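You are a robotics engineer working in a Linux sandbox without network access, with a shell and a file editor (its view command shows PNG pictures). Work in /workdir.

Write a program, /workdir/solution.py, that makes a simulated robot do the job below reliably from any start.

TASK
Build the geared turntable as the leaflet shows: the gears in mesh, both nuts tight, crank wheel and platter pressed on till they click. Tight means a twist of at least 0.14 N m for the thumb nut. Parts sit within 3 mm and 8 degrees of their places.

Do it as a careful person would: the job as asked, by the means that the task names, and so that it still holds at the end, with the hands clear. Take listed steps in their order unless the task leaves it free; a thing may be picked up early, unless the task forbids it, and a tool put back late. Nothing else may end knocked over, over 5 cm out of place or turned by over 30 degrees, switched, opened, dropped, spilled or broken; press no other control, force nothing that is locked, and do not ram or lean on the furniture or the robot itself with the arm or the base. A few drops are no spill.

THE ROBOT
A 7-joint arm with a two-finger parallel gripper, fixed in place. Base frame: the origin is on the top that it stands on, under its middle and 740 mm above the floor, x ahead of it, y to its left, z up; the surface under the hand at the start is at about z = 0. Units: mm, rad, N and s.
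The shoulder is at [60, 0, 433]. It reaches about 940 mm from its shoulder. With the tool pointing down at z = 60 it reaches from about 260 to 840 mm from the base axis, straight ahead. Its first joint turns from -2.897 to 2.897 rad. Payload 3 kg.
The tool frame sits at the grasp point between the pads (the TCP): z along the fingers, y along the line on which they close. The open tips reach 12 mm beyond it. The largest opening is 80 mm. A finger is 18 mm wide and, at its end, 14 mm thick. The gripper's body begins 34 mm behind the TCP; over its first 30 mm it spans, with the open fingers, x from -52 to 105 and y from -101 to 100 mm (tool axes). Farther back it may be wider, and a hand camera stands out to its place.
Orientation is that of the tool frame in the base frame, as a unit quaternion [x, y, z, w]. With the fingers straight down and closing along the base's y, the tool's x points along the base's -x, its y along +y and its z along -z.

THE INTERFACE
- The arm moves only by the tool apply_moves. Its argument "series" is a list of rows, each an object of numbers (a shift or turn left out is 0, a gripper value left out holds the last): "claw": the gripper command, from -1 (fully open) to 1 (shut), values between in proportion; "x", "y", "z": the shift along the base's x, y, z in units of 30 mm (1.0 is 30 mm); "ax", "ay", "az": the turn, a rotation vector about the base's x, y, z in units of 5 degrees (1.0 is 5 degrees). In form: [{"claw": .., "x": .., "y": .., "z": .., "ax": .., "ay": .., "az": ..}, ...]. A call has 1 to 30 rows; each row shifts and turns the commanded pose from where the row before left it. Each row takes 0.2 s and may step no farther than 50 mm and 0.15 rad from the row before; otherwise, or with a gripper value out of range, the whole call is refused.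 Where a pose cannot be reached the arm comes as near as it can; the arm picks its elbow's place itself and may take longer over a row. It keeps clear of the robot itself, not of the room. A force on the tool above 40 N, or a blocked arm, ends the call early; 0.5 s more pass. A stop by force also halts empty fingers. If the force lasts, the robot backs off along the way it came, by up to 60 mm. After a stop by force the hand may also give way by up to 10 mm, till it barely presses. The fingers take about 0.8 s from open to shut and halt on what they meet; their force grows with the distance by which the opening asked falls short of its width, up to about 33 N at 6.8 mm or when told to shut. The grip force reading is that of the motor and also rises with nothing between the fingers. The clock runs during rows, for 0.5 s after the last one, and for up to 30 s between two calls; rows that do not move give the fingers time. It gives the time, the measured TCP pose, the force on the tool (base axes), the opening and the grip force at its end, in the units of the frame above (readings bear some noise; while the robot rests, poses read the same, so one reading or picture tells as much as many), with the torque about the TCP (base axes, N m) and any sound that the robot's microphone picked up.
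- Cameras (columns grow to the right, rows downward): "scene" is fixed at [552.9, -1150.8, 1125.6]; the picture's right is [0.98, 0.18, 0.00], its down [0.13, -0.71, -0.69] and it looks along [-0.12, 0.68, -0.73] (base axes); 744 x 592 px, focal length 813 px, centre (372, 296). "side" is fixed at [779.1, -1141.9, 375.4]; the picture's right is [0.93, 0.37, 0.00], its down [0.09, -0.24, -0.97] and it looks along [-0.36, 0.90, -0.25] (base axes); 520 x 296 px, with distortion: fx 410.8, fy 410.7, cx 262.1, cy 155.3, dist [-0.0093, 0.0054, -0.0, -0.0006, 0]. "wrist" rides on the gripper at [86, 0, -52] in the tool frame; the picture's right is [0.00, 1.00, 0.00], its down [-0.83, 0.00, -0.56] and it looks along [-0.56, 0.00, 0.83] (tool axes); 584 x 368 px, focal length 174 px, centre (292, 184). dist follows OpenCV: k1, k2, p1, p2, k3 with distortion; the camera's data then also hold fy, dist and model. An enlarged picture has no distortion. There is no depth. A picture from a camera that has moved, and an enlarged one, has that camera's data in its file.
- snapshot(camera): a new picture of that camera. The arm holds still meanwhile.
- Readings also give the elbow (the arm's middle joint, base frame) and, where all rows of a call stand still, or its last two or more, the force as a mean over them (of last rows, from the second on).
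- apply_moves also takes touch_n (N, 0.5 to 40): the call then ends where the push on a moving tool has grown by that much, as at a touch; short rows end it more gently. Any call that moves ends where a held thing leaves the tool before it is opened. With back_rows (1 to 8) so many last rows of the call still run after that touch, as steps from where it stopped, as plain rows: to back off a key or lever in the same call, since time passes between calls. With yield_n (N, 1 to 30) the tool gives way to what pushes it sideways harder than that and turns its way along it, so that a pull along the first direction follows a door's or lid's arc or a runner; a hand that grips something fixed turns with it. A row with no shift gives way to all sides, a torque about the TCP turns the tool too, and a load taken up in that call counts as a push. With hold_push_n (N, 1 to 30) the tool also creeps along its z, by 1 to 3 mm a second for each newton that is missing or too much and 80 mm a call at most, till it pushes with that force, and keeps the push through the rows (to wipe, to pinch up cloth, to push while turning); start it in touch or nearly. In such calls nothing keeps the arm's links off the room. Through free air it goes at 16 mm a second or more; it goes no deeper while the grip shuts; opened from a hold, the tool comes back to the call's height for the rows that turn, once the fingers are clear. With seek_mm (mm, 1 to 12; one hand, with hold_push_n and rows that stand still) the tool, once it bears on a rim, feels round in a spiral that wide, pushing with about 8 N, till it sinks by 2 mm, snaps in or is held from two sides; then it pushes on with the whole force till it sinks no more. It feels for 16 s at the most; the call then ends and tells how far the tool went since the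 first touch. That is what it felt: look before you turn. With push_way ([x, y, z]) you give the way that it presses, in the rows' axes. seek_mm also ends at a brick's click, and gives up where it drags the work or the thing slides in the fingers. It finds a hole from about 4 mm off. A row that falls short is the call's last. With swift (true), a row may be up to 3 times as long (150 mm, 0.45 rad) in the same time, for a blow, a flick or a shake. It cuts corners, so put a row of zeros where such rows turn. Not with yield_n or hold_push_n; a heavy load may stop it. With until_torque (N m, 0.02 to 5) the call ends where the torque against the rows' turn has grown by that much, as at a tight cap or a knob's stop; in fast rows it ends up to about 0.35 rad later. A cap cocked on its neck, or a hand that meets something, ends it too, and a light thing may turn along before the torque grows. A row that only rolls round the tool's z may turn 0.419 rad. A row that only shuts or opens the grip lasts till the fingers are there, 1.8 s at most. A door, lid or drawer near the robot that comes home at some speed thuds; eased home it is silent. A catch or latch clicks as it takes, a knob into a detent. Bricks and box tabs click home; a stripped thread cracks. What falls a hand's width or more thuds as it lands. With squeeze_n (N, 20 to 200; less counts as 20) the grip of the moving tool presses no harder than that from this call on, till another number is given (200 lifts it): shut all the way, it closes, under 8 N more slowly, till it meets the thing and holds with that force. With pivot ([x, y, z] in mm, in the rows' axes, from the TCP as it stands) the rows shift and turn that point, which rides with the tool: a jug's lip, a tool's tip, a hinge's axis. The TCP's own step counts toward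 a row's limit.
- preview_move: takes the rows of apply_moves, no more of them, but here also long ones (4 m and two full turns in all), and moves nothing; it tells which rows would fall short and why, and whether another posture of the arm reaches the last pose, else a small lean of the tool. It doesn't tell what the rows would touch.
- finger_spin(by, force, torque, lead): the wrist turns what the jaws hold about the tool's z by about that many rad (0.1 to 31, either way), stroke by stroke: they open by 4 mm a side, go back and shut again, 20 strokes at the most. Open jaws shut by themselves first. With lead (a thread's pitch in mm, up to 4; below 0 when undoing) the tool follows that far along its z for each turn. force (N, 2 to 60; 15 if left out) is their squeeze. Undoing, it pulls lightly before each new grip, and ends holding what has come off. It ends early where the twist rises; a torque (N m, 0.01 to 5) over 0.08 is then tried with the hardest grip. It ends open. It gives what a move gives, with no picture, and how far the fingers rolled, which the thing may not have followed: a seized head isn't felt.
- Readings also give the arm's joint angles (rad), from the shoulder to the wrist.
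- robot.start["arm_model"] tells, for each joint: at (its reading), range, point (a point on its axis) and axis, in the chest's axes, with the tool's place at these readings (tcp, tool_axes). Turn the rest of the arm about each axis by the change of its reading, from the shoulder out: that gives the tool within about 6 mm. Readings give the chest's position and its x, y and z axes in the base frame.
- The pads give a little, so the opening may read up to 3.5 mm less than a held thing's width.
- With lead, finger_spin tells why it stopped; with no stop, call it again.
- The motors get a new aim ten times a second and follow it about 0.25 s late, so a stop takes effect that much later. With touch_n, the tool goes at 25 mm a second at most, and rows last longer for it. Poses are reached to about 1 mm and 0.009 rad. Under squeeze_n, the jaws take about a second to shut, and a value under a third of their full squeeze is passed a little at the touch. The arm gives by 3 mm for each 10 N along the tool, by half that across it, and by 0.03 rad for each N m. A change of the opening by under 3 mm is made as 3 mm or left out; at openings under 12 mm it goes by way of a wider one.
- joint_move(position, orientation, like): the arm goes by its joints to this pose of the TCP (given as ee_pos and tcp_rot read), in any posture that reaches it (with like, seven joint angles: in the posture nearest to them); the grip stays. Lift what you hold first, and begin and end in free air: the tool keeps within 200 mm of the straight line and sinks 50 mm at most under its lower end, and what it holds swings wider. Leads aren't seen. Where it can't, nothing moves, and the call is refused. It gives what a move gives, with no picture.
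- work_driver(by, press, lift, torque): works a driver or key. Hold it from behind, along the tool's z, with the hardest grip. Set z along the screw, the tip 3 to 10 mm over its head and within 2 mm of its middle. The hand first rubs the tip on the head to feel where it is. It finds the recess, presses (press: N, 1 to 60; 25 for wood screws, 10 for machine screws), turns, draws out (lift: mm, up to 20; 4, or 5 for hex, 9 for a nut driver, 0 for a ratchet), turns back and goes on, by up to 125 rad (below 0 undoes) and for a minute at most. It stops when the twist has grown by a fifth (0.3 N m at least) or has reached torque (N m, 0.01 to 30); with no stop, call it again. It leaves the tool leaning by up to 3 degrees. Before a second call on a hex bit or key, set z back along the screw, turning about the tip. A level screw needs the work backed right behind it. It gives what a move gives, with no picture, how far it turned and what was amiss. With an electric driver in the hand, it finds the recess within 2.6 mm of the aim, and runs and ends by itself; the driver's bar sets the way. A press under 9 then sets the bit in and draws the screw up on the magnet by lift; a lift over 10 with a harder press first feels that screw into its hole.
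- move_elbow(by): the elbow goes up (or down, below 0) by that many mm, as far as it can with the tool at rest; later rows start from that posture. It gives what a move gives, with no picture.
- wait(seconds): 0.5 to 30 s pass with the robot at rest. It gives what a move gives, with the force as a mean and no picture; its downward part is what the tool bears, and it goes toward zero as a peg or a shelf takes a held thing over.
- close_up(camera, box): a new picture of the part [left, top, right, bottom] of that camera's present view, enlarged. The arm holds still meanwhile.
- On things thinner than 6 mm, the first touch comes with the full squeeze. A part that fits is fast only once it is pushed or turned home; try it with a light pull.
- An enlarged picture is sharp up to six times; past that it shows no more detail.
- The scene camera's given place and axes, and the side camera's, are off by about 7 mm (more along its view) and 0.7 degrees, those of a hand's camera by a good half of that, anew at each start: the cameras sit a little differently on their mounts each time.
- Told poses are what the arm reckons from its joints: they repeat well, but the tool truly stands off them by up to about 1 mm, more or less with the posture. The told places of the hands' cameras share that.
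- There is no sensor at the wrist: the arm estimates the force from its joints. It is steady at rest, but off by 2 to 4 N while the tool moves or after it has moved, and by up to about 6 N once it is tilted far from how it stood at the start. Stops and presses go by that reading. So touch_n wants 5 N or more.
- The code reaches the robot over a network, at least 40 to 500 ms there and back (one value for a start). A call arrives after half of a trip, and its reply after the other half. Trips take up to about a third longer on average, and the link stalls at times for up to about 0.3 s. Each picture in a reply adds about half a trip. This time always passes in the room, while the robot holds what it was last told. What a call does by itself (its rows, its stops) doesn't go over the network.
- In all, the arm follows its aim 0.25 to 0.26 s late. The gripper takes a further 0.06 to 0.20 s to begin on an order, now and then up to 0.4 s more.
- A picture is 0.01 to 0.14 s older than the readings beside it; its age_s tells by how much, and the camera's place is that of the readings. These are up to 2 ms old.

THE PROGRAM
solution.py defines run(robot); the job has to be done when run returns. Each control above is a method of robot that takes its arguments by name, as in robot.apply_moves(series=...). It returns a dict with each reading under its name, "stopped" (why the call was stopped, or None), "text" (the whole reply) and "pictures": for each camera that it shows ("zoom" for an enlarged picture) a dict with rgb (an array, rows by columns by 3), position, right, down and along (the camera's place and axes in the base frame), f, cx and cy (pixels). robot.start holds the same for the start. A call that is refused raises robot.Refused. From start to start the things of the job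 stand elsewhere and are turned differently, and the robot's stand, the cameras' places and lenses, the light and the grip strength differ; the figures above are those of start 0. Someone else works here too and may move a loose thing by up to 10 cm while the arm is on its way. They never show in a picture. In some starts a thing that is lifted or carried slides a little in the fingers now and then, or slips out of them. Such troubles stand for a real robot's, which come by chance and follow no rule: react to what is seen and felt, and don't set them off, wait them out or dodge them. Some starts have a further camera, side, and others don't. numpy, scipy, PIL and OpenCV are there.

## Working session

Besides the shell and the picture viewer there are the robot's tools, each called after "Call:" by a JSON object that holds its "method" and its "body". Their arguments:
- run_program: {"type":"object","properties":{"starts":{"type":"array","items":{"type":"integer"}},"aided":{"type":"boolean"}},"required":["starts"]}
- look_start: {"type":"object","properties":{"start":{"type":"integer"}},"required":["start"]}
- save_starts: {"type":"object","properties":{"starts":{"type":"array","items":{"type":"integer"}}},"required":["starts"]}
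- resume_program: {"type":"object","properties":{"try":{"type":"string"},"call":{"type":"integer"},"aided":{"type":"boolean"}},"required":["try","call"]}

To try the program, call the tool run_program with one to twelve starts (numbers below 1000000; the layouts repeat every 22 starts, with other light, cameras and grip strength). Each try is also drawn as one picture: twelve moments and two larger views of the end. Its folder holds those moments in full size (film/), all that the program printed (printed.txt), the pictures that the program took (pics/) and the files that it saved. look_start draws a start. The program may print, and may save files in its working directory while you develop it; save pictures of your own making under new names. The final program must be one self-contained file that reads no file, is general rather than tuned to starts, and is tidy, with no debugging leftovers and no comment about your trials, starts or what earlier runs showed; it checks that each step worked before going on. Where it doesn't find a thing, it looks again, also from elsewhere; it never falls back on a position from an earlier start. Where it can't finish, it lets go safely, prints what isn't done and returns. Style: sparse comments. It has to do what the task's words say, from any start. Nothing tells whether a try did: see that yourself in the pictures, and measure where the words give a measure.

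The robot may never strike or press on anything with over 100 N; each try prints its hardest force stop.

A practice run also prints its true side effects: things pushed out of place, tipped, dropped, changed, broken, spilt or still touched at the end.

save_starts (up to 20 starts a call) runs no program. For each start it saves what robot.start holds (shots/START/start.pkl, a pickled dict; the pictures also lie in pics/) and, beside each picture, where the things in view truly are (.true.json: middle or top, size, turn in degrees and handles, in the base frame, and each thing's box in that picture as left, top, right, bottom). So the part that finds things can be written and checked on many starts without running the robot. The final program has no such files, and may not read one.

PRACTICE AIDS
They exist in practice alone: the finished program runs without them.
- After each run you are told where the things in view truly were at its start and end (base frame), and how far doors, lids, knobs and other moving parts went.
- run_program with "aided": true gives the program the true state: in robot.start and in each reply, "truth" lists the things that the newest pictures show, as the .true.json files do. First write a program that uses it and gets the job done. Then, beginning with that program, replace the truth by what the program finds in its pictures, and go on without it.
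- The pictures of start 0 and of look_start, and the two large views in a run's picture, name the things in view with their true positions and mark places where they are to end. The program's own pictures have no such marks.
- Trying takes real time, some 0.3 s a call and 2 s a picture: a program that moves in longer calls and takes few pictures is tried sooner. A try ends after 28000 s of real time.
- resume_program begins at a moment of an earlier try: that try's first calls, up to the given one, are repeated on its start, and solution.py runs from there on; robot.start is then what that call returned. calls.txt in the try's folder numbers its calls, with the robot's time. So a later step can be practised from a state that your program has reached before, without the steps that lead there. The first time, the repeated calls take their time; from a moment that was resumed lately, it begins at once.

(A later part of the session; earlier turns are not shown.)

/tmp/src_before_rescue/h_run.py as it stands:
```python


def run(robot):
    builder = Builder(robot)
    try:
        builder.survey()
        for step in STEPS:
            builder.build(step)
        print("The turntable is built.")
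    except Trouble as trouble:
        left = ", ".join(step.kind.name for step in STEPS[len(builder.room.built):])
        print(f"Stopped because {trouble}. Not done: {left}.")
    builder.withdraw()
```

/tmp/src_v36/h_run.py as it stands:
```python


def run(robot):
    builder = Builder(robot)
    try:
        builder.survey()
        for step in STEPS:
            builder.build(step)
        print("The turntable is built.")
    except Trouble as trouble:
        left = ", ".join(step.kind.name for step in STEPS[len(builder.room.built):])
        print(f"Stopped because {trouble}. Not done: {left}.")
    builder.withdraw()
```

```bash
cd /workdir; cat src/c_parts.py src/e_plan.py
```

```text
# ---------------------------------------------------------------- parts

@dataclass
class Grip:
    """Height of the TCP on the part, the part's width there, and the turns and offsets that are allowed."""
    z: float
    width: float
    turn: float = 0.0
    period: float = 0.0
    slides: tuple = (0,)
    shifts: tuple = (0,)
    cost: float = 0.0


@dataclass(eq=False)
class Kind:
    """Solids are upright cylinders (x, radius, low, high); walls are those whose sides show as edges."""
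    name: str
    colour: str
    solids: list
    edges: np.ndarray
    walls: list
    period: float
    grips: list
    underside: np.ndarray = None

    def __post_init__(self):
        self.height = max(high for _, _, _, high in self.solids)
        self.radius = max(abs(x) + r for x, r, _, _ in self.solids)
        self.hull = np.vstack([circle(r, z, x, 16)[:, :3] for x, r, *zs in self.solids for z in zs])
        self.reversible = len({solid[1:] for solid in self.solids}) == 1
        if self.reversible:
            self.underside = moved(self.edges, Pose(self.height * UP, FLIP))


def teeth(count, z, phase=0.0):
    tip, root = count + 2.0, count - 2.4
    flanks = [(count - 1.4, 1.45, -0.05), (count + 0.8, 1.0, -0.4)] if count > 12 else [(10.7, 1.2, 0.1), (13.0, 0.9, -0.42)]
    tooth = [(r, s * half, z, *unit([1, s * slant, 0])) for r, half, slant in flanks for s in (-1, 1)]
    tooth = np.vstack([tooth, [tip, 0, z, 0, 1, 0], circle(root, z, count=2 * count)[1]])
    return np.vstack([moved(tooth, flat_pose(0, 0, 0, phase + 2 * PI * k / count)) for k in range(count)])


def hexagon(top):
    def corners(radius, z):
        return np.array([at_height(radius * level(a), z) for a in (np.arange(6) + 0.5) * PI / 3])
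    return polygon(corners(4.6, top), 1.5)


def tube(name, colour, radius, bore, height, grip_z, shifts=(0,)):
    body = [(0, radius, 0, height)]
    return Kind(name, colour, body, np.vstack([circle(radius, height), circle(bore, height)]), body, 0,
                [Grip(grip_z, 2 * radius, slides=(0, -3, 3), shifts=shifts)])


WIDE_SLIDES = (0, -6, 6, -11, 11, -15, 15)
WHEEL_GRIP = Grip(13.5, 51.6, 7.5 * DEG, 15 * DEG, WIDE_SLIDES, cost=12)
BEARING = tube("thrust bearing", "neutral", 9.5, 4.2, 7, 13.3, (0, -7, 7, -14, 14))
SHORT_SPACER = tube("short spacer", "neutral", 7, 4.2, 16, 18)
LONG_SPACER = tube("long spacer", "green", 7, 4.2, 25, 23.5)
PILLAR = tube("pillar", "neutral", 7, 3.3, 35, 30)
NUT = Kind("thumb nut", "gold", [(0, 7.5, 0, 2), (0, 9.6, 2, 11)], np.vstack([circle(9.53, 11), circle(3.3, 11)]),
           [(0, 9.7, 2, 11)], 0, [Grip(13.7, 19.4, slides=(0, -3, 3), shifts=(0, -7, 7, -14, 14))],
           np.vstack([circle(7.5, 0), circle(3.3, 0), circle(9.53, 2)]))
DRIVE_GEAR = Kind("drive gear", "red", [(0, 14, 0, 8), (0, 7, 8, 36), (0, 5.3, 36, 47)],
                  np.vstack([teeth(12, 8), hexagon(47)]), [(0, 7, 8, 36)], 60 * DEG, [Grip(32, 14)])
DOUBLE_GEAR = Kind("double gear", "gold", [(0, 26, 0, 8), (0, 14, 8, 17)],
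                   np.vstack([teeth(24, 8), teeth(12, 17, 22.5 * DEG), circle(4.2, 17)]), [],
                   30 * DEG, [Grip(21.5, 27.2, 7.5 * DEG, 30 * DEG), WHEEL_GRIP])
PLATTER_GEAR = Kind("platter gear", "blue", [(0, 26, 0, 8), (0, 7, 8, 18), (0, 5.3, 18, 29)],
                    np.vstack([teeth(24, 8), hexagon(29)]), [(0, 7, 8, 18)], 60 * DEG, [Grip(21.5, 14), WHEEL_GRIP])
CRANK = Kind("crank wheel", "red", [(0, 10, 0, 12), (0, 23.6, 12, 20), (16, 4.5, 20, 39)],
             circle(23.5, 20), [(16, 4.5, 20, 38)], 2 * PI, [Grip(22, 48, slides=WIDE_SLIDES)])
PLATTER = Kind("platter", "blue", [(0, 10, 0, 12), (0, 28.6, 12, 19.4), (0, 26, 19, 20)],
               np.vstack([circle(28.5, 19.4), circle(26, 20)]), [], 0, [Grip(22, 58, slides=WIDE_SLIDES)])
BRIDGE_HOLES = [(s * x, r) for x, r in ((18.25, 4.5), (54.75, 7.6), (92.75, 3.5)) for s in (-1, 1)]
BRIDGE = Kind("bridge", "neutral", [(x, 13, 0, 6) for x in np.linspace(-90, 90, 19)],
              np.vstack([rectangle(6 * UP, 103, 13, 6)] + [circle(r, 6, x, 16) for x, r in BRIDGE_HOLES]), [],
              PI, [Grip(11, 26, 0, PI, (0, -10, 10, -20, 20), (0, -7, 7, -14, 14))])
SMALL_KINDS = [BEARING, SHORT_SPACER, LONG_SPACER, PILLAR, NUT, DRIVE_GEAR, DOUBLE_GEAR, PLATTER_GEAR, CRANK, PLATTER]


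@dataclass(eq=False)
class Thing:
    kind: Kind
    pose: Pose
    merit: float = 0.0

    @property
    def middle(self):
        return self.pose(UP * self.kind.height / 2)

    @property
    def bodies(self):
        return self.pose(self.kind.hull).reshape(1 if self.kind is BRIDGE else len(self.kind.solids), -1, 3)

    def surround(self, margin):
        """Points that frame the thing in a picture."""
        return (self.pose(self.kind.hull)[:, None] + margin * np.vstack([np.eye(3), -np.eye(3)])).reshape(-1, 3)

    def distance(self, points):
        """How far each point is outside the thing; below zero inside."""
        p, solids = self.pose.local(points)[..., None, :], np.array(self.kind.solids, float)
        sideways = np.hypot(p[..., 0] - solids[:, 0], p[..., 1]) - solids[:, 1]
        return np.maximum(sideways, np.maximum(solids[:, 2] - p[..., 2], p[..., 2] - solids[:, 3])).min(-1)


def other_way_up(thing):
    return Thing(thing.kind, thing.pose @ Pose(thing.kind.height * UP, FLIP))


def in_hand_shape(points, width):
    """Which points (tool axes) lie within the fingers or the gripper's body."""
    x, y, z = abs(points[..., 0]), abs(points[..., 1]) - width / 2, points[..., 2]
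    out = np.clip(-0.7 * (z + 5), 0, 12)
    return ((x < 10.5) & (y > out - 0.5) & (y < 15.5 + out) & (z < TIP + 0.5)) | ((z < -33) & (x < 22))


def outline(view, thing, others=()):
    """The thing's edge samples, in its own axes, that the camera can see."""
    eye = thing.pose.local(view.camera.p)
    below = eye[2] < thing.kind.height / 2 and thing.kind.underside is not None
    rows = [thing.kind.underside if below else thing.kind.edges]
    for x, radius, low, high in thing.kind.walls:
        way, span = eye[:2] - (x, 0), np.arange(low + 1.5, high - 1, 1.5)
        if norm(way) > 1.5 * radius:
            for side in (-1, 1):
                foot = radius * level(bearing_of(way) + side * np.arccos(radius / norm(way))) + (x, 0, 0)
                rows.append(np.array([np.r_[at_height(foot, z), UP] for z in span]).reshape(-1, 6))
            rows.append(circle(radius, high if below else low, x)[::2])
    edges = np.vstack(rows)
    points = thing.pose(edges[:, :3])
    ways = view.camera.p - points
    rays = points[:, None] + (ways / norm(ways, axis=1)[:, None])[:, None] * np.geomspace(0.8, 110, 36)[:, None]
    hidden = np.any([(other.distance(rays) < (-0.2 if other is thing else 0.5)).any(1) for other in (thing, *others)], 0)
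    if view.tool:
        hidden |= in_hand_shape(view.tool.local(rays), view.width).any(1)
    return edges[~hidden & view.shows(points, 4)]


def nudged(pose, change, frame):
    """The pose shifted and turned about its own origin, both along the axes of frame."""
    return Pose(pose.p + frame @ change[:3], turn(frame @ change[3:]) @ pose.R)


def grid_of(*axes):
    return np.array(list(itertools.product(*axes)), float)


def steps(half, step):
    return np.arange(-(half // step), half // step + 1) * step


def refine(views, thing, freedom, frame=np.eye(3), others=(), reaches=(1.2, 0.7, 0.4)):
    """Fits the pose to the edges nearby; freedom gives how far each of the six changes may be expected to go."""
    freedom, x = np.array(freedom, float), np.zeros(6)
    for reach in reaches:
        now, found = Thing(thing.kind, nudged(thing.pose, x * freedom, frame)), []
        for view in views:
            edges, scale = outline(view, now, others), view.scale(now.middle)
            if len(edges) > 5:
                places, normals, sound = nearest_edges(view, moved(edges, now.pose), max(2.0, reach * scale))
                found.append((view, edges[sound, :3], places[sound], normals[sound] / (0.5 + 0.08 * scale)))

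        def residuals(y):
            pose = nudged(thing.pose, y * freedom, frame)
            misses = np.concatenate([[0]] + [((view.project(pose(p)) - q) * n).sum(1) for view, p, q, n in found])
            return np.r_[np.sign(misses) * np.sqrt(np.log1p(misses ** 2)), y]
        x = least_squares(residuals, x, method="lm", max_nfev=120, ftol=1e-4).x
    fitted = Thing(thing.kind, nudged(thing.pose, x * freedom, frame))
    seen = [(view, moved(edges, fitted.pose)) for view in views for edges in [outline(view, fitted, others)] if len(edges)]
    total = sum(len(edges) * agreement(view, ridges(view, 1 + 0.08 * view.scale(fitted.middle)), edges)[0] for view, edges in seen)
    fitted.merit = total / max(sum(len(edges) for _, edges in seen), 0.3 * len(thing.kind.edges))
    return fitted


def match(view, thing, shifts, turns, freedom, frame=np.eye(3), others=()):
    """Tries all shifts and turns on the picture's edges, then refines the best few."""
    field, trials = ridges(view, max(1.0, 0.45 * view.scale(thing.middle))), []
    shifts = shifts @ frame.T
    for twist in turns:
        turned = Thing(thing.kind, nudged(thing.pose, np.r_[0, 0, 0, twist], frame))
        edges = outline(view, turned, others)
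        if len(edges) > 5:
            scores = agreement(view, field, moved(edges, turned.pose), shifts)
            for _ in range(2):
                best = np.argmax(scores)
                trials.append((scores[best], turned.pose.shifted(shifts[best])))
                scores[norm(shifts - shifts[best], axis=1) < 2] = -1
    trials.sort(key=lambda trial: -trial[0])
    fits = [refine([view], Thing(thing.kind, pose), freedom, frame, others)
            for score, pose in trials[:4] if score >= 0.8 * trials[0][0]]
    return max(fits, key=lambda fit: fit.merit, default=Thing(thing.kind, thing.pose))


def yaws_of(kind):
    """Turns about the axis that cover the part's symmetry."""
    step = {CRANK: 4 * DEG, DRIVE_GEAR: 4 * DEG}.get(kind, 2.5 * DEG)
    return grid_of([0], [0], np.arange(0, max(kind.period, step / 2), step))


def match_standing(view, thing, spread=7.0):
    """The exact place of a part that stands on the table; a nut that is upside down does not count."""
    shifts = grid_of(steps(spread, 0.8), steps(spread, 0.8), [0])
    turns = grid_of([0], [0], steps(4 * DEG, 0.4 * DEG)) if thing.kind is BRIDGE else yaws_of(thing.kind)
    freedom = [3, 3, 0.1, 0, 0, 0.1 * (thing.kind.period > 0)]
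    fit = match(view, thing, shifts, turns, freedom)
    if thing.kind is NUT and match(view, other_way_up(thing), shifts, turns, freedom).merit > fit.merit:
        fit.merit = 0.0
    return fit


# ---------------------------------------------------------------- keeping clear

def slab(xs, ys, zs, pad=0.0):
    return np.array([(x, y, z, pad) for x in xs for y in ys for z in zs], float)


BODY = np.vstack([slab(np.linspace(-19, 19, 5), np.linspace(-94, 94, 21), [-34]),
                  slab([-21, 0, 21], np.linspace(-101, 101, 21), [-46]),
                  slab([-26, 0, 26], [-102, -50, 50, 102], [-70, -100, -130]),
                  slab([-52, -42, -30], [-16, 0, 16], [-44, -60, -80]),
                  slab([96], [-13, 0, 13], [-50]), slab([75, 109], [-13, 13], [-63, -72]),
                  slab([50], [0], [-84], 8), slab([0], [0], [-130], 46), slab([0], [0], [-175, -215], 62)])


def finger_points(width):
    rows = []
    for z in (12, 6, 0, -6, -14, -23):
        across = width / 2 + np.array([0, 7, 14.5]) + max(0, -0.7 * (z + 6))
        rows.append(slab([-9, 0, 9], np.r_[across, -across], [z]))
    return np.vstack(rows)


def arm_points(pose):
    """The gripper's body, the wrist and the forearm as points with a padding each."""
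    wrist = wrist_centre(pose)
    forearm = wrist + np.array([0, 70, 140, 210])[:, None] * unit(SHOULDER + 120 * UP - wrist)
    return np.vstack([np.c_[pose(BODY[:, :3]), BODY[:, 3]], np.c_[forearm, np.full(4, 65)]])


class Room:
    """What is known to stand on the table."""

    def __init__(self):
        self.base = self.leaflet = self.fallen = None
        self.loose, self.built, self.rest, self.level = [], [], [], 0.0

    def move_base(self, pose):
        for thing in self.built:
            thing.pose = pose @ self.base.pose.inverse() @ thing.pose
        self.base = Thing(BASE, pose)

    def things(self, *but):
        return [t for t in [self.base, self.fallen] + self.rest + self.built + self.loose if t and t not in but]

    def distance(self, points, but=()):
        x, y, z = points.T
        nearest = np.max([x - 146, y - 216, -120 - y, z - 102, 66 - z], 0)
        if self.leaflet:
            x, y, z = self.leaflet.local(points).T
            board = np.max([abs(x) - BOARD_HALF, z * BOARD_RISE[1] - y * BOARD_RISE[2], y - 195, z - 265], 0)
            nearest = np.minimum(nearest, board - 6)
        for thing in self.things(*but):
            close = norm(points - thing.middle, axis=1) < thing.kind.radius + thing.kind.height + 90
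            nearest[close] = np.minimum(nearest[close], thing.distance(points[close]))
        return nearest

    def in_bounds(self, point):
        x, y, _ = self.base.pose.local(point)
        return abs(x) < 560 and abs(y) < 320 and norm(point[:2]) > 190 and self.distance(point[None], self.things())[0] > 3

    def floor(self, points):
        """The height of the table or the plate under each point."""
        x, y, _ = self.base.pose.local(points).T
        return self.level + PLATE_TOP * ((abs(x) < 113) & (abs(y) < 41))

    def clearance(self, poses, width, target=None, held=None):
        """The least gap on the way; the fingers and what they hold may be close to the target."""
        arm = np.vstack([arm_points(pose) for pose in poses])
        ends = finger_points(width)[:, :3]
        if held:
            ends = np.vstack([ends, held.pose(held.kind.hull)])
        gaps = np.minimum(self.distance(arm[:, :3]), arm[:, 2]) - arm[:, 3] - 2
        return min(gaps.min(), self.distance(np.vstack([pose(ends) for pose in poses]), [target]).min())


REST_BAR = Kind("bar of the rest", "neutral", [(x, 6, 0, REST_TOP) for x in steps(20, 5)], np.zeros((0, 6)), [], PI, [])
REST_LINK = Kind("link of the rest", "neutral", [(x, 7, 0, 4) for x in steps(50, 10)], np.zeros((0, 6)), [], PI, [])
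STANDOFF = 78.0


def rest_under(bridge):
    foot = bridge.pose.shifted(-REST_TOP * UP)
    return [Thing(REST_LINK, foot)] + [Thing(REST_BAR, foot @ flat_pose(x, 0, 0, PI / 2)) for x in (-60, 60)]


def backed(pose, by):
    return within_reach(pose.shifted(-by * pose.R[:, 2]))


def rolls_well(pose):
    return -103 * DEG < wrist_roll(pose.p, split(pose.R)[0]) < 193 * DEG


@dataclass
class Grasp:
    pose: Pose
    grip: Grip
    opening: float
    plain: bool

    @property
    def way(self):
        return between(backed(self.pose, STANDOFF), self.pose, [0, 0.3, 0.5, 0.65, 0.8, 0.9, 1])


def grasp_on(thing, grip, heading, lean=0.0, slide=0.0, shift=0.0):
    """The lowest corner of the fingers goes where the tips belong; slide is along the pads, shift across them."""
    R = tool_axes(heading, lean)
    corner = -np.clip(lean / (20 * DEG), -1, 1) * (5 if grip.z < 15 else 2)
    height = max(thing.pose.p[2] + grip.z - TIP, 1.3) + (9 - abs(corner)) * abs(np.sin(lean))
    anchor = at_height(thing.pose.p + slide * level(heading) + shift * R[:, 1], height)
    plain = lean == 0 and grip.cost == 0 and (abs(slide) + abs(shift) < 4 or thing.kind is BRIDGE)
    return Grasp(Pose(anchor - R @ [corner, 0, TIP], R), grip, min(80.0, grip.width + 13 + 2 * abs(shift)), plain)


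def graded_grasp(room, thing, grasp):
    """The grasp with a cost for tight gaps and a long reach, or None where it can't be made."""
    reach = stretch(grasp.pose)
    if LEAST_STRETCH + 1 < reach < MOST_STRETCH and rolls_well(grasp.pose) and room.clearance([grasp.pose], grasp.opening, thing) > 0:
        way, held = grasp.way, Thing(thing.kind, grasp.pose.inverse() @ thing.pose)
        gap = min(room.clearance(way, grasp.opening, thing), room.clearance(way[:-3], grasp.grip.width, thing, held))
        bent = norm(way[0].p - grasp.pose([0, 0, -STANDOFF]))
        if gap > 0:
            return 5 * (not grasp.plain) + max(0, reach - 708) / 2 + bent / 8 + 0.2 * max(0, 9 - gap) ** 2, grasp


def cheapest_first(options, graded):
    """Each option begins with its least cost, and is worked out only once that can still win."""
    ranked = []
    for cost, *option in sorted(options, key=lambda entry: entry[0]):
        while ranked and ranked[0][0] <= cost:
            yield ranked.pop(0)[1]
        result = graded(*option)
        if result:
            ranked = sorted(ranked + [(cost + result[0], result[1])], key=lambda entry: entry[0])
    yield from (grasp for _, grasp in ranked)


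def grasps(room, thing, now):
    """Grasps on a standing part that keep clear of everything, the plainest first."""
    roll_now, options = wrist_roll(now.p, split(now.R)[0]), []
    for grip in thing.kind.grips:
        first = thing.pose.yaw + grip.turn if grip.period else split(now.R)[0]
        for heading in first + np.arange(0, 2 * PI - 0.01, grip.period or 7.5 * DEG):
            roll = abs(wrist_roll(thing.pose.p, heading) - roll_now)
            options += [(grip.cost + roll + abs(lean) / (4 * DEG) + (abs(slide) + abs(shift)) / 2, grip, heading, lean, slide, shift)
                        for lean, slide, shift in itertools.product(steps(55, 5) * DEG, grip.slides, grip.shifts)]
    return cheapest_first(options, lambda *option: graded_grasp(room, thing, grasp_on(thing, *option)))
```

```bash
cd /workdir; cat src/f_bench.py
```

```text
# ---------------------------------------------------------------- finding and fetching

GOOD_FIT, SURE_FIT = 0.5, 0.62
SURVEY_HEIGHT = 310.0
STANDING = [3, 3, 1.5, 0, 0, 0.1]


class Bench:
    """Moves about over the table, finds the parts and picks them up."""

    def __init__(self, robot):
        self.robot, self.arm, self.room = robot, Arm(robot), Room()
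        self.eyes = Eyes(robot, self.arm)
        self.held = self.grasp = self.target = self.workplace = None
        self.searched = []

    def move(self, goal, **options):
        if not self.arm.line(goal, **options):
            raise Trouble(f"the arm was stopped ({self.arm.stopped})")

    def holding(self):
        return self.held is not None and self.arm.width > self.grasp.grip.width - 6

    def travel(self, goal):
        """Goes to a pose above the things by the lowest way that keeps clear."""
        arm, room, start = self.arm, self.room, self.arm.aim

        def gap(poses):
            return room.clearance(poses, arm.width, held=self.held)

        hang = TIP if not self.held else max(TIP, (start.p - (start @ self.held.pose)(self.held.kind.hull))[:, 2].max())
        enough, best = min(10, gap([start, goal]) - 1), (0, None)
        short = norm(goal.p - start.p) < 30 and norm(turn_of(goal.R @ start.R.T)) < 0.3
        for z, detour in itertools.product((0, 76 + hang, 105 + hang, 200, SURVEY_HEIGHT), (False, True)):
            if (z == 0 and not short) or (detour and not room.base):
                continue
            way = [within_reach(pose.raised_to(max(z, pose.p[2]))) for pose in (start, goal)] + [goal]
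            if detour:
                aside = [within_reach(pose.shifted(room.base.pose.R @ [0, -80, 0])) for pose in way[:2]]
                way[1:1] = aside
            way = [b for a, b in zip([start] + way, way) if norm(a.p - b.p) + norm(a.R - b.R) > 0.01] or [goal]
            least = gap([pose for a, b in zip([start] + way, way) for pose in between(a, b, np.linspace(0, 1, 14))])
            if least > best[0] and (short or arm.reaches(way)):
                best = (least, way)
                if least >= enough:
                    break
        if best[1] is None:
            raise Trouble("there is no clear way")
        for pose in best[1]:
            self.move(pose, rest=2 * (pose is best[1][-1]))

    def right_elbow(self):
        """Brings the elbow back over the line from the shoulder to the hand."""
        side = np.cross(UP, outward(self.arm.pose.p)) @ (np.array(self.arm.reply["elbow"]) - SHOULDER)
        if abs(side) > 70:
            self.arm.call("move_elbow", by=100)

    def overlook(self, place):
        """Goes to where the hand camera has that place in view from high up."""
        radius = norm((place - SHOULDER)[:2]) + 20
        own = np.clip(radius, 400, 600)
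        lean = np.clip(18 - (radius - own) / 6, 0, 25) * DEG
        self.travel(Pose(at_height(SHOULDER + own * outward(place), SURVEY_HEIGHT), tool_axes(azimuth(place) + PI, lean)))
        self.right_elbow()

    def home_heading(self):
        base = self.room.base.pose
        return min((base.yaw, base.yaw + PI), key=lambda h: abs(wrist_roll(base.p, h) - 25 * DEG))

    def locate_base(self):
        """Finds the base in a fixed camera or by a sweep of the hand camera, then looks at it from above."""
        if self.room.base:
            guesses = [self.room.base.pose]
        else:
            self.move(self.arm.pose.raised_to(max(self.arm.pose.p[2], SURVEY_HEIGHT)))
            guesses = [find_base(view) for view in self.eyes.fixed.values()]
        sweep = [SHOULDER + 500 * level(a * DEG) for a in (0, 35, -35, 70, -70)]
        for place in [guess.p for guess in guesses if guess] + sweep:
            self.overlook(place)
            base = find_base(self.eyes.look(box_around(place, 170, 0, 60))) or find_base(self.eyes.look())
            if base:
                self.room.move_base(base.raised_to(self.room.level))
                return
        raise Trouble("the base is not to be seen")

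    def calibrate(self):
        base, home, views = self.room.base.pose, self.home_heading(), []
        for roll, z, lean, back in ((0, 170, 0, 20), (-70, 110, 0, 20), (70, 110, 0, 20), (140, 120, 0, 20),
                                    (0, 115, 20, 40), (0, 110, 0, 110), (0, 110, 0, -50)):
            heading = home + roll * DEG * (1 if wrist_roll(base.p, home) < 45 * DEG else -1)
            pose = Pose(at_height(base.p - back * level(heading), z), tool_axes(heading, lean * DEG))
            if rolls_well(pose):
                self.travel(pose)
                for x in (-55, 55):
                    views.append(self.eyes.look(base([(x + a, y, h) for a in (-48, 48) for y, h in ((-45, 10), (3, 64))])))
        self.eyes.mount, base = calibrate(views, base)
        self.room.move_base(base)
        self.room.level = base.p[2]

    def survey(self):
        self.locate_base()
        base, views = self.room.base.pose, []
        for x in (-260, 260, 0):
            self.overlook(base([x, 0, 0]))
            views.append(self.eyes.look())
        self.room.leaflet = find_leaflet(views, base)
        self.calibrate()
        for x in (0, -260, 260):
            self.overlook(base([x, -20, 0]))
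            self.scan()

    def in_play(self, thing):
        """Whether a part can stand on the table at that place."""
        room = self.room
        return room.in_bounds(thing.middle) and room.distance(thing.middle[None], room.loose + room.rest)[0] > 3

    def note(self, thing):
        """Enters a part in the room, in place of whatever was thought to be there."""
        room = self.room
        room.loose = [t for t in room.loose if t.distance(thing.middle) > 3 and thing.distance(t.middle) > 3] + [thing]
        if thing.kind is BRIDGE and thing.pose.p[2] > REST_TOP / 2 and not room.rest:
            room.rest = rest_under(thing)

    def identify(self, guesses):
        """Enlarges a patch and fits the parts that it may be."""
        first = guesses[0]
        view = self.eyes.look(max(guesses, key=lambda t: t.kind.radius).surround(12))
        nearer = [t for t in sightings(view) if norm(t.middle - first.middle) < 12 + 0.3 * first.kind.radius]
        kinds = {(t.kind, round(t.pose.p[2])): t for t in (nearer or guesses)[::-1]}
        fits = [(match_standing(view, Thing(t.kind, t.pose.shifted(self.room.level * UP))), t.merit) for t in kinds.values()]
        best, _ = max(fits, key=lambda fit: fit[0].merit + 0.2 * fit[1])
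        if best.merit > GOOD_FIT:
            self.note(best)

    def scan(self, points=None):
        """Brings what is known of the loose parts up to date with what the hand camera sees."""
        view, room = self.eyes.look(points), self.room
        bare = np.minimum(colours(view)["wood"], 1 - spots(view))
        for thing in list(room.loose):
            core = thing.middle + 0.5 * (thing.pose(thing.kind.hull) - thing.middle)
            if clear_of_hand(view, core).all() and sample(bare, view.project(core)).mean() > 0.75:
                room.loose.remove(thing)

        def is_at(thing, sighting):
            apart = norm(view.project(thing.middle) - view.project(sighting.middle)) / view.scale(thing.middle)
            return thing.kind.colour == sighting.kind.colour and apart < 5 + 0.05 * thing.kind.radius

        seen = [t for t in sightings(view) if self.in_play(t)]
        while seen:
            same = [t for t in seen if norm(t.middle - seen[0].middle) < 8 + 0.3 * seen[0].kind.radius]
            seen = [t for t in seen if t not in same]
            inside = any(k.kind.radius > 1.5 * same[0].kind.radius and k.distance(same[0].middle) < 10 for k in room.loose)
            if not inside and not any(is_at(k, t) for k in room.loose for t in same):
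                self.identify(same)

    def count(self, kind):
        return sum(t.kind is kind for t in self.room.loose)

    def examine(self, kind, place):
        """Fits a part in any attitude to what lies at that place, as seen from three sides."""
        views, size = [], kind.radius + kind.height / 2
        for roll in (0, 70, -70, 140, 35):
            heading = azimuth(place) + PI + roll * DEG
            pose = Pose(at_height(place + (24 - size / 3) * level(heading), 110 + (size + place[2]) / 2), tool_axes(heading))
            with contextlib.suppress(Trouble):
                self.travel(within_reach(pose))
                views.append(self.eyes.look(box_around(place, size + 35, place[2] - 15, place[2] + 20)))
            if len(views) == 3:
                break
        return match_fallen(views, self.room, kind, place) if len(views) > 1 else None

    def fallen_in_view(self, kind, around):
        """A part of that kind that the hand camera sees out of place; no spot is examined for ever."""
        self.room.fallen = None
        found = [entry for points in (box_around(around, 150, 0, 40), None) for entry in strays(self.eyes.look(points), self.room, kind)]
        places = [place for _, place in sorted(found, key=lambda entry: entry[0] + norm((entry[1] - around)[:2]) / 150)]
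        fresh = (place for place in places if sum(norm((place - other)[:2]) < 12 for other in self.searched) < 3)
        for place in itertools.islice(fresh, 4):
            self.searched.append(place)
            thing = self.examine(kind, place)
            if thing and (thing.pose.tilt > 20 * DEG or norm((thing.pose.p - self.workplace)[:2]) > 5):
                return thing
            self.searched += [place] * 2

    def rescue(self, kind, around):
        """Takes up a fallen part and rests it as upright as the hand can, till it stands on the table."""
        arm, room, known = self.arm, self.room, self.count(kind)
        for _ in range(6):
            thing = self.fallen_in_view(kind, around)
            if not thing:
                return
            room.fallen = thing
            grasp = self.first_in_reach(fallen_grasps(room, thing), kind)
            self.close_in(grasp)
            self.grip(grasp, kind)
            self.held, room.fallen = held_by(grasp.pose, thing), None
            self.move(arm.aim.shifted(4 * UP), speed=20)
            self.move(grasp.way[0], speed=60, rest=1)
            around = self.set_aside()
            self.overlook(around)
            self.scan()
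            if self.count(kind) > known:
                return

    def find(self, kind):
        """A loose part of that kind; where none is known, the table is searched."""
        base = self.room.base.pose
        places = [base([x, y, 0]) for y in (-20, -200, 160) for x in (0, -300, 300)]
        while not self.count(kind):
            if not places:
                raise Missing(f"no {kind.name} is to be seen")
            place = places.pop(0)
            self.overlook(place)
            self.scan()
            if not self.count(kind):
                self.rescue(kind, place)
        return min((t for t in self.room.loose if t.kind is kind), key=lambda t: abs(norm((t.pose.p - SHOULDER)[:2]) - 500))

    def can_take(self, grasp):
        way = grasp.way
        return self.arm.reaches([within_reach(way[0].raised_to(max(way[0].p[2], self.arm.aim.p[2]))), way[0], way[3], way[-1]])

    def first_in_reach(self, choice, kind):
        for grasp in filter(self.can_take, itertools.islice(choice, 40)):
            return grasp
        raise Trouble(f"the {kind.name} can't be reached")

    def line_up(self, kind):
        """Brings the open hand over a part of that kind, as seen from there."""
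        room = self.room
        for _ in range(6):
            thing = self.target = self.find(kind)
            grasp = self.first_in_reach(grasps(room, thing, self.arm.aim), kind)
            self.travel(grasp.way[0])
            self.arm.open_to(80)
            self.scan(box_around(thing.pose.p, 130, 0, 30))
            view = self.eyes.look(thing.surround(9))
            fit = match_standing(view, thing)
            room.loose = [t for t in room.loose if t is not thing]
            if fit.merit > GOOD_FIT:
                self.note(fit)
                twist = about_z(wrap(fit.pose.yaw - thing.pose.yaw, grasp.grip.period) if grasp.grip.period else 0)
                grasp.pose = Pose(fit.pose.p + twist @ (grasp.pose.p - thing.pose.p), twist @ grasp.pose.R)
                if room.clearance(grasp.way, grasp.opening, fit) > 0 and self.can_take(grasp):
                    return fit, grasp, view
        raise Trouble(f"the {kind.name} does not stay in view")

    def close_in(self, grasp):
        arm, way = self.arm, grasp.way
        self.travel(way[0])
        arm.open_to(grasp.opening)
        self.grasp = grasp
        self.move(way[1], rest=1)
        arm.settle(way[1], 0.8)
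        if not arm.follow(between(way[1], way[3], np.arange(1, 7) / 6) + between(way[3], way[-1], np.arange(1, 11) / 10), 2, touch_n=10):
            raise Trouble("the fingers met something")
        arm.settle(grasp.pose, 0.6)

    def grip(self, grasp, kind):
        self.arm.open_to(0)
        if not -5 < self.arm.width - grasp.grip.width < 2:
            raise Trouble(f"the {kind.name} is not in the fingers")

    def pick(self, kind):
        arm = self.arm
        thing, grasp, above = self.line_up(kind)
        self.close_in(grasp)
        beside = self.eyes.look(thing.surround(5))
        freedom = np.multiply(STANDING, [1, 1, 1, 1, 1, kind.period > 0])
        fit = refine([above, beside], thing, freedom, reaches=(2, 1.2, 0.7, 0.4))
        if refine([beside], fit, freedom / 20).merit < 0.4:
            raise Trouble(f"the {kind.name} is no longer there")
        self.room.loose.remove(thing)
        self.grip(grasp, kind)
        local, way = arm.pose.inverse() @ fit.pose, grasp.way
        self.held = Thing(kind, local.shifted([0, -local.p[1], 0]))
        self.held = self.seen_in_hand([0.7, 0.7, 0.05, 0.003, 0.003, 0.05])
        if kind is BRIDGE and fit.pose.p[2] > REST_TOP / 2:
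            # Closing fingers may draw the rest along with the bridge.
            self.room.rest += rest_under(Thing(kind, arm.pose @ self.held.pose))
        arm.follow(between(arm.aim, way[3], [0.1, 0.3, 0.6, 1]) + way[2::-1], 2)
        self.check_hold()

    def seen_in_hand(self, freedom, search=False):
        tool, kind = self.arm.pose, self.held.kind
        guess = Thing(kind, tool @ self.held.pose)
        freedom = np.multiply(freedom, [1, 1, 1, 1, 1, kind.period > 0])
        view = self.eyes.look(guess.surround(8))
        fit = refine([view], guess, freedom, tool.R, reaches=(1.5, 0.8, 0.4))
        if search and fit.merit < self.held.merit - 0.12:
            slid = match(view, guess, grid_of(steps(6, 0.6), [0], np.arange(-7, 13, 0.6)),
                         grid_of([0], steps(15 * DEG, 3 * DEG), [0]), freedom, tool.R)
            fit = slid if slid.merit > fit.merit + 0.08 else fit
        return Thing(kind, tool.inverse() @ fit.pose, fit.merit)

    def check_hold(self):
        """Follows a slide in the fingers; one view can't tell small shifts along its line of sight."""
        now = self.seen_in_hand([1.5, 0.7, 1.5, 0.02, 0.05, 0.05], search=True) if self.holding() else None
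        if not now or now.merit < 0.45:
            raise Trouble("the part is not where it was gripped")
        slide, sight_line = now.middle - self.held.middle, unit(now.middle - self.eyes.mount.p)
        doubt = np.clip(slide[0] / sight_line[0], -1.3, 1.3) * sight_line
        if norm(slide - doubt) > 0.7 or norm(turn_of(now.pose.R @ self.held.pose.R.T)) > 2 * DEG:
            self.held = Thing(now.kind, now.pose.shifted(-doubt), now.merit)
        if norm(slide - doubt) > 3:
            self.grasp.plain = False

    def tool_for(self, place, heading, yaw=None, period=None):
        """The tool pose, near that heading, that stands the held part upright at place."""
        R = tool_axes(heading)
        R = turn(swing(R @ self.held.pose.R[:, 2], UP)) @ R
        if yaw is not None:
            R = about_z(wrap(yaw - bearing_of(R @ self.held.pose.R[:, 0]), period)) @ R
        return Pose(place - R @ self.held.pose.p, R)

    def settings(self):
        """Ways to rest the held part on a roomy spot: upright, or else where the next go can lean far enough."""
        arm, room, held, opening = self.arm, self.room, self.held, self.grasp.opening

        def clear(way, **options):
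            return LEAST_STRETCH < stretch(way[-1]) < MOST_STRETCH and rolls_well(way[-1]) and room.clearance(way, opening, **options) > 1.5

        def graded(place, R, height):
            down = Grasp(Pose(place - at_height(R @ held.pose.p, -height), R), self.grasp.grip, opening, False)
            if clear([down.pose], held=held) and clear(down.way, held=held):
                rested = down.pose @ held.pose
                fall = bearing_of(rested.R[:, 2])
                again = Pose(place + held.kind.height / 2 * level(fall) + 13 * UP, tool_axes(fall, -22 * DEG))
                return 60 * (rested.tilt > 12 * DEG and not clear([again])), down

        places = room.base.pose(grid_of(steps(300, 20), np.arange(-200, 61, 20), [0]))
        gaps = room.distance(places + 5 * UP) - min(held.kind.radius, 40)
        radii = norm((places - SHOULDER)[:, :2], axis=1)
        costs = norm(places - arm.aim.p, axis=1) / 10 + np.maximum(0, 65 - gaps) + np.maximum(0, abs(radii - 520) - 130)
        heading = split(arm.aim.R)[0] - azimuth(arm.aim.p)
        options = [(4 * unsteady + costs[k] + abs(roll), places[k], about_z(heading + azimuth(places[k]) + roll) @ R, height)
                   for unsteady, R, height in rests(held, opening) for k in np.argsort(costs)[:60] for roll in np.arange(-3, 5) * PI / 4]
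        return cheapest_first(options, graded)

    def set_aside(self):
        """Rests the held part on a free spot where it can be taken from straight above, and tells where."""
        arm, held = self.arm, self.held
        down = self.first_in_reach(self.settings(), held.kind)
        self.travel(down.way[0])
        self.move(down.pose.shifted(14 * UP), speed=80, rest=1)
        arm.settle(down.pose.shifted(5 * UP), 0.8)
        arm.line(down.pose.shifted(-2 * UP), speed=5, rest=1, touch_n=7)
        rested = down.pose @ held.pose
        if rested.tilt < 3 * DEG:
            self.note(Thing(held.kind, flat_pose(*rested.p[:2], self.room.level, rested.yaw), 1.0))
        self.held = self.grasp = None
        arm.open_to(down.opening)
        arm.follow(down.way[-2::-1], 1)
        return rested.p

    def fetch(self, kind):
        """Ends with such a part held squarely, by way of a free spot where it lay awkwardly."""
        self.pick(kind)
        for _ in range(3):
            if self.grasp.plain:
                return
            self.set_aside()
            self.pick(kind)
        raise Trouble(f"the {kind.name} can't be taken squarely")
```

```bash
cd /workdir; cat src/g_build.py src/h_run.py
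```

```text
# ---------------------------------------------------------------- building

@dataclass
class Step:
    """A part, its seat in the base's axes and the height at which it meets its post."""
    kind: Kind
    x: float
    z: float
    entry: float


STEPS = [Step(BEARING, -54.75, 10, 43), Step(BEARING, -18.25, 10, 55),
         Step(SHORT_SPACER, 18.25, 10, 55), Step(LONG_SPACER, 54.75, 10, 43),
         Step(DRIVE_GEAR, -54.75, 17, 43), Step(DOUBLE_GEAR, -18.25, 17, 55),
         Step(DOUBLE_GEAR, 18.25, 26, 55), Step(PLATTER_GEAR, 54.75, 35, 43),
         Step(PILLAR, -92.75, 10, 64), Step(PILLAR, 92.75, 10, 64), Step(BRIDGE, 0, 45, 64),
         Step(NUT, -92.75, 50.5, 64), Step(NUT, 92.75, 50.5, 64),
         Step(CRANK, -54.75, 53, 64), Step(PLATTER, 54.75, 53, 64)]
MESHING = (DOUBLE_GEAR, PLATTER_GEAR)
WHEELS = (CRANK, PLATTER)
STARTED, SEATED = 3.8, 2.0
FIRM_PUSH = 32.0
TIGHT, RELAXED = 0.14, 0.7
LEAD, STROKE = 0.8 / (2 * PI), 3.6
HEX_SWEEP = np.arange(6, 67, 6) * DEG


class Builder(Bench):
    def __init__(self, robot):
        super().__init__(robot)
        self.tare, self.on_post, self.fast = 0.0, False, False

    def seat(self, step, z=None):
        return self.room.base.pose([step.x, 0, step.z if z is None else z])

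    def fit_base(self, spread):
        room = self.room
        view = self.eyes.look(room.base.pose(grid_of([-98, 98], [-40, 5], [10, 64])))
        others = room.built + ([Thing(self.held.kind, self.arm.pose @ self.held.pose)] if self.held else [])
        return match(view, room.base, grid_of(steps(spread, 0.7), steps(spread, 0.7), [0]),
                     grid_of([0], [0], steps(spread / 150, 0.006)), [0.7, 0.7, 0, 0, 0, 0.003], others=others)

    def view_seat(self, step):
        """Brings the empty hand over the seat and measures the base from there."""
        for _ in range(4):
            self.travel(Pose(self.seat(step, 125 if step.kind in WHEELS else 112), tool_axes(self.home_heading())))
            fit = self.fit_base(6)
            if fit.merit < 0.35:
                self.locate_base()
                continue
            ends = [(-90, 0, 0), (90, 0, 0)]
            change = norm(fit.pose(ends) - self.room.base.pose(ends), axis=1).max()
            self.room.move_base(fit.pose)
            if change < 2.5:
                return
        raise Trouble("the base can't be measured")

    def wanted_yaw(self, step):
        """The turn that the part must have on its seat, and the period of it."""
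        along, built = self.room.base.pose.yaw, self.room.built
        if step.kind in MESHING:
            tooth = built[-1].pose.yaw + 22.5 * DEG * (built[-1].kind is DOUBLE_GEAR)
            return along + PI - (tooth - along) / 2 + 7.5 * DEG, 15 * DEG
        if step.kind is BRIDGE:
            return along, PI
        if step.kind is CRANK:
            return next(t for t in built if t.kind is DRIVE_GEAR).pose.yaw, 60 * DEG
        return None, None

    def heading_for(self, kind):
        """Leaves the wrist room for the turns that this part needs."""
        return self.home_heading() - 33 * DEG * (kind in WHEELS)

    def aim_at(self, step, z):
        return self.tool_for(self.seat(step, z), self.heading_for(step.kind), *self.wanted_yaw(step))

    def above(self, z):
        """How far the held part's foot is above that height."""
        return (self.arm.pose @ self.held.pose).p[2] - self.room.base.pose.p[2] - z

    def push(self):
        return self.arm.force[2] - self.tare

    def lower(self, z, speed=10.0):
        """Lowers the held part till its foot is at that height or it touches."""
        if self.above(z) > 0.3:
            self.arm.line(self.arm.aim.shifted(-self.above(z) * UP), speed=speed, rest=2, touch_n=8)

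    def press(self, z, force, done=lambda: False):
        """Pushes on in small steps, till the foot is at that height or the push is that hard."""
        for _ in range(50):
            if self.above(z) < 0.5 or self.push() > force or done():
                break
            depth = min(self.above(z), np.clip((force + 3 - self.push()) / 4, 1, 2.5))
            if not self.arm.follow([self.arm.aim.shifted(-share * depth * UP) for share in (0.5, 1)], rest=2):
                break

    def ease(self):
        self.arm.follow([self.arm.aim.raised_to(self.arm.pose.p[2])], rest=1)

    def turn_in(self, angles):
        """Turns the part about its axis under a light push, till teeth or flats let it sink."""
        arm, level_before = self.arm, self.above(0)
        self.press(level_before - 2, 5)
        start = arm.aim
        axis = Pose((start @ self.held.pose).p, np.eye(3))
        for angle in angles:
            arm.line(axis @ flat_pose(0, 0, 0, angle) @ axis.inverse() @ start, speed=30, rest=2)
            self.press(level_before - 3, 5)
            if self.above(level_before) < -2:
                return

    def seek(self, width):
        """Feels round for the hole under a light push."""
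        self.arm.follow([self.arm.aim], rest=1, hold_push_n=10, seek_mm=width, push_way=[0, 0, -1])

    def thread_on(self, step):
        """Starts the held part over its post."""
        arm = self.arm
        self.travel(self.aim_at(step, step.entry + 16))
        for _ in range(3):
            self.check_hold()
            if self.fit_base(0).merit < 0.2:
                raise Trouble("the base is not where it was")
            over = self.aim_at(step, step.entry + 3)
            self.move(over, speed=40, rest=2)
            arm.settle(over)
            self.tare = arm.force[2]
            self.lower(step.entry - 6, speed=5)
            for sense in (1, -1):
                if step.kind in WHEELS and self.above(step.entry) > -STARTED:
                    self.turn_in(sense * HEX_SWEEP)
                    self.lower(step.entry - 6, speed=5)
                if sense > 0 and self.above(step.entry) > -STARTED:
                    self.seek(4)
            if self.above(step.entry) < -STARTED:
                self.on_post = True
                return
            self.take_off(step)
        raise Trouble(f"the {step.kind.name} does not find its post")

    def take_off(self, step):
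        self.move(self.arm.aim.shifted(-self.above(step.entry + 16) * UP), speed=25, rest=2)
        self.on_post = False

    def take_again(self, step, part):
        """Grips a part that is already on its post."""
        arm, grip = self.arm, step.kind.grips[0]
        heading = self.heading_for(step.kind)
        if grip.period:
            heading += wrap(part.pose.yaw + grip.turn - heading, grip.period)
        self.grasp = grasp_on(part, grip, heading)
        pose = self.grasp.pose
        self.travel(pose.raised_to(max(arm.aim.p[2], pose.p[2] + 30)))
        arm.open_to(self.grasp.opening)
        self.move(pose.shifted(25 * UP), rest=1)
        self.move(pose, speed=25, rest=2, touch_n=10)
        arm.settle(pose)
        self.tare = arm.force[2]
        arm.open_to(0)
        self.held, self.on_post = Thing(step.kind, arm.pose.inverse() @ part.pose), True
        if not self.holding():
            raise Trouble(f"the {step.kind.name} is not in the fingers")

    def stroke(self, angle, rate, squeeze=200, sink=0.0):
        """Turns the nut on, and goes back with open fingers."""
        arm = self.arm
        arm.open_to(0, squeeze)
        if not self.holding():
            raise Trouble("the nut is not in the fingers")
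        if sink:
            arm.follow([arm.aim.shifted(-sink * UP)])
        turned = arm.roll(angle, rate)
        arm.open_to(self.grasp.opening)
        if not (turned and arm.roll(-angle)):
            raise Trouble(f"the wrist was stopped ({arm.stopped})")

    def twist(self):
        """The twist that the nut bears under the hardest grip: a mean of noisy readings, less that of the open hand."""
        arm, means = self.arm, []
        for width, angle in ((0, 0.02), (self.grasp.opening, -0.02)):
            arm.open_to(width)
            readings = []
            for _ in range(25):
                arm.roll(angle)
                readings.append(arm.reply["torque"][2])
            means.append(np.mean(readings))
        # The pads relax before a reading is taken, so it shows only a share of the twist.
        return (means[0] - means[1]) / RELAXED

    def screw_down(self, step):
        """Runs the nut down under a light grip, or tightens it where it is down."""
        arm = self.arm
        self.lower(step.z, speed=5)
        left = max(self.above(step.z), 0)
        self.ease()
        arm.open_to(self.grasp.opening)
        over = Pose(self.seat(step, step.z + left + TIP + 3.5), tool_axes(split(arm.aim.R)[0]))
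        self.move(over, speed=20, rest=1)
        arm.settle(over)
        arm.roll((-1.0 if left < SEATED else -2.4) - arm.reply["joint angles"][6], 0.3)
        if left < SEATED:
            for _ in range(2):
                self.stroke(1.0, 0.1)
            self.fast = self.twist() > TIGHT
            if self.fast:
                return
            arm.roll(-1.4, 0.3)
        for rest in np.arange(max(left, 0.6) + 0.3, 0, -LEAD * STROKE):
            self.stroke(STROKE, 0.4, squeeze=20, sink=np.clip(rest - 0.6, 0, LEAD * STROKE))

    def snap_on(self, step):
        arm = self.arm
        self.lower(step.z)
        if self.above(step.z) > 4:
            self.turn_in(HEX_SWEEP)
            self.lower(step.z)
        if self.above(step.z) < 4:
            self.press(step.z - 3, FIRM_PUSH + 3, lambda: "snap" in arm.heard or "click" in arm.heard)
            self.press(step.z - 1, min(self.push() + 4, FIRM_PUSH))
        self.fast = "snap" in arm.heard or "click" in arm.heard

    def drive_home(self, step):
        if step.kind is NUT:
            self.screw_down(step)
        elif step.kind in WHEELS:
            self.snap_on(step)
        else:
            self.lower(step.z)
            if step.kind in MESHING and self.above(step.z) > 4:
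                self.turn_in(np.array([3, -3, 6, -6, 9, -9]) * DEG)
                self.lower(step.z)
            if step.kind is BRIDGE and self.above(step.z) > 4:
                self.seek(2)
                self.lower(step.z)
            self.press(step.z, FIRM_PUSH if step.kind is BEARING else 12 if self.above(step.z) < SEATED else 22)
            if step.kind is not BEARING and self.above(step.z) > 4:
                self.take_off(step)
                raise Trouble(f"the {step.kind.name} sticks on its post")
        self.let_go()

    def let_go(self):
        arm = self.arm
        self.ease()
        arm.open_to(min(self.grasp.grip.width + 12, 80))
        self.held, self.grasp, self.on_post = None, None, False
        self.move(arm.aim.shifted(15 * UP), speed=40)
        self.move(arm.aim.raised_to(max(arm.aim.p[2], 112)), speed=100, rest=2)
        arm.unwind()
        arm.open_to(80)
        self.right_elbow()

    def inspect(self, step):
        """The part as it sits on its post, or None."""
        guess = Thing(step.kind, Pose(self.seat(step), self.room.base.pose.R))
        view = self.eyes.look(np.vstack([guess.surround(8), self.seat(step, step.entry + 8)]))
        turns = grid_of([0], [0], [0]) if step.kind is BRIDGE else yaws_of(step.kind)
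        fit = match(view, guess, grid_of([0], [0], np.arange(-2, step.entry - step.z + 1, 0.6)), turns,
                    [0.25, 0.25, 2, 0, 0, 0.1 * (step.kind.period > 0)], others=self.room.built + [self.room.base])
        return fit if fit.merit > GOOD_FIT else None

    def free_hand(self):
        self.arm.aim = self.arm.pose
        if self.holding() and not self.on_post:
            self.set_aside()
        elif self.grasp:
            self.let_go()

    def recover(self, kind, doubtful):
        """Frees the hand and takes stock of the table again; a part that keeps giving trouble is taken for a fallen one."""
        room, place = self.room, self.arm.pose.p
        self.free_hand()
        self.arm.open_to(80)
        if doubtful and self.target in room.loose:
            place = self.target.middle
        self.overlook(place)
        self.scan()
        room.loose = [t for t in room.loose if t.kind is not kind or
                      (t.merit > SURE_FIT and not (doubtful and norm((t.middle - place)[:2]) < 15))]
        if self.count(kind) < sum(step.kind is kind for step in STEPS[len(room.built):]):
            self.rescue(kind, place)

    def build(self, step):
        """Works at a step till the part is seen on its seat; tells whether it is also fast, where it has to be."""
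        self.fast, self.arm.heard = step.kind not in (NUT, *WHEELS), ""
        self.searched, self.target = [], None
        troubles, recovered, seated, tried = [], 0, 0, False
        for _ in range(20):
            try:
                self.workplace = self.seat(step)
                if len(troubles) > recovered:
                    recovered = len(troubles)
                    self.recover(step.kind, recovered % 2 == 0)
                self.view_seat(step)
                part = self.inspect(step) if tried else None
                if part and part.pose.p[2] - self.seat(step)[2] < SEATED:
                    seated += 1
                    if self.fast or seated > 7:
                        self.room.built.append(part)
                        return self.fast
                if part:
                    self.take_again(step, part)
                else:
                    self.fetch(step.kind)
                    tried = True
                    self.thread_on(step)
                self.drive_home(step)
            except Trouble as trouble:
                troubles.append(trouble)
                if len(troubles) > 11 or sum(isinstance(t, Missing) for t in troubles) > 1:
                    raise
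        raise Trouble(f"the {step.kind.name} does not get to its seat")

    def withdraw(self):
        """Leaves the hand empty and well above the work."""
        for _ in range(3):
            try:
                self.free_hand()
                self.move(self.arm.aim.raised_to(max(self.arm.aim.p[2], 200)), speed=100)
                return
            except Trouble as trouble:
                print(f"While clearing the hand: {trouble}.")


def run(robot):
    builder, undone = Builder(robot), []
    try:
        builder.survey()
        for step in STEPS:
            if not builder.build(step):
                undone.append(f"{step.kind.name} (on its seat, but not felt to be fast)")
    except Trouble as trouble:
        print(f"Stopped because {trouble}.")
    builder.withdraw()
    undone += [step.kind.name for step in STEPS[len(builder.room.built):]]
    print(f"Not done: {', '.join(undone)}." if undone else "The turntable is built.")
```

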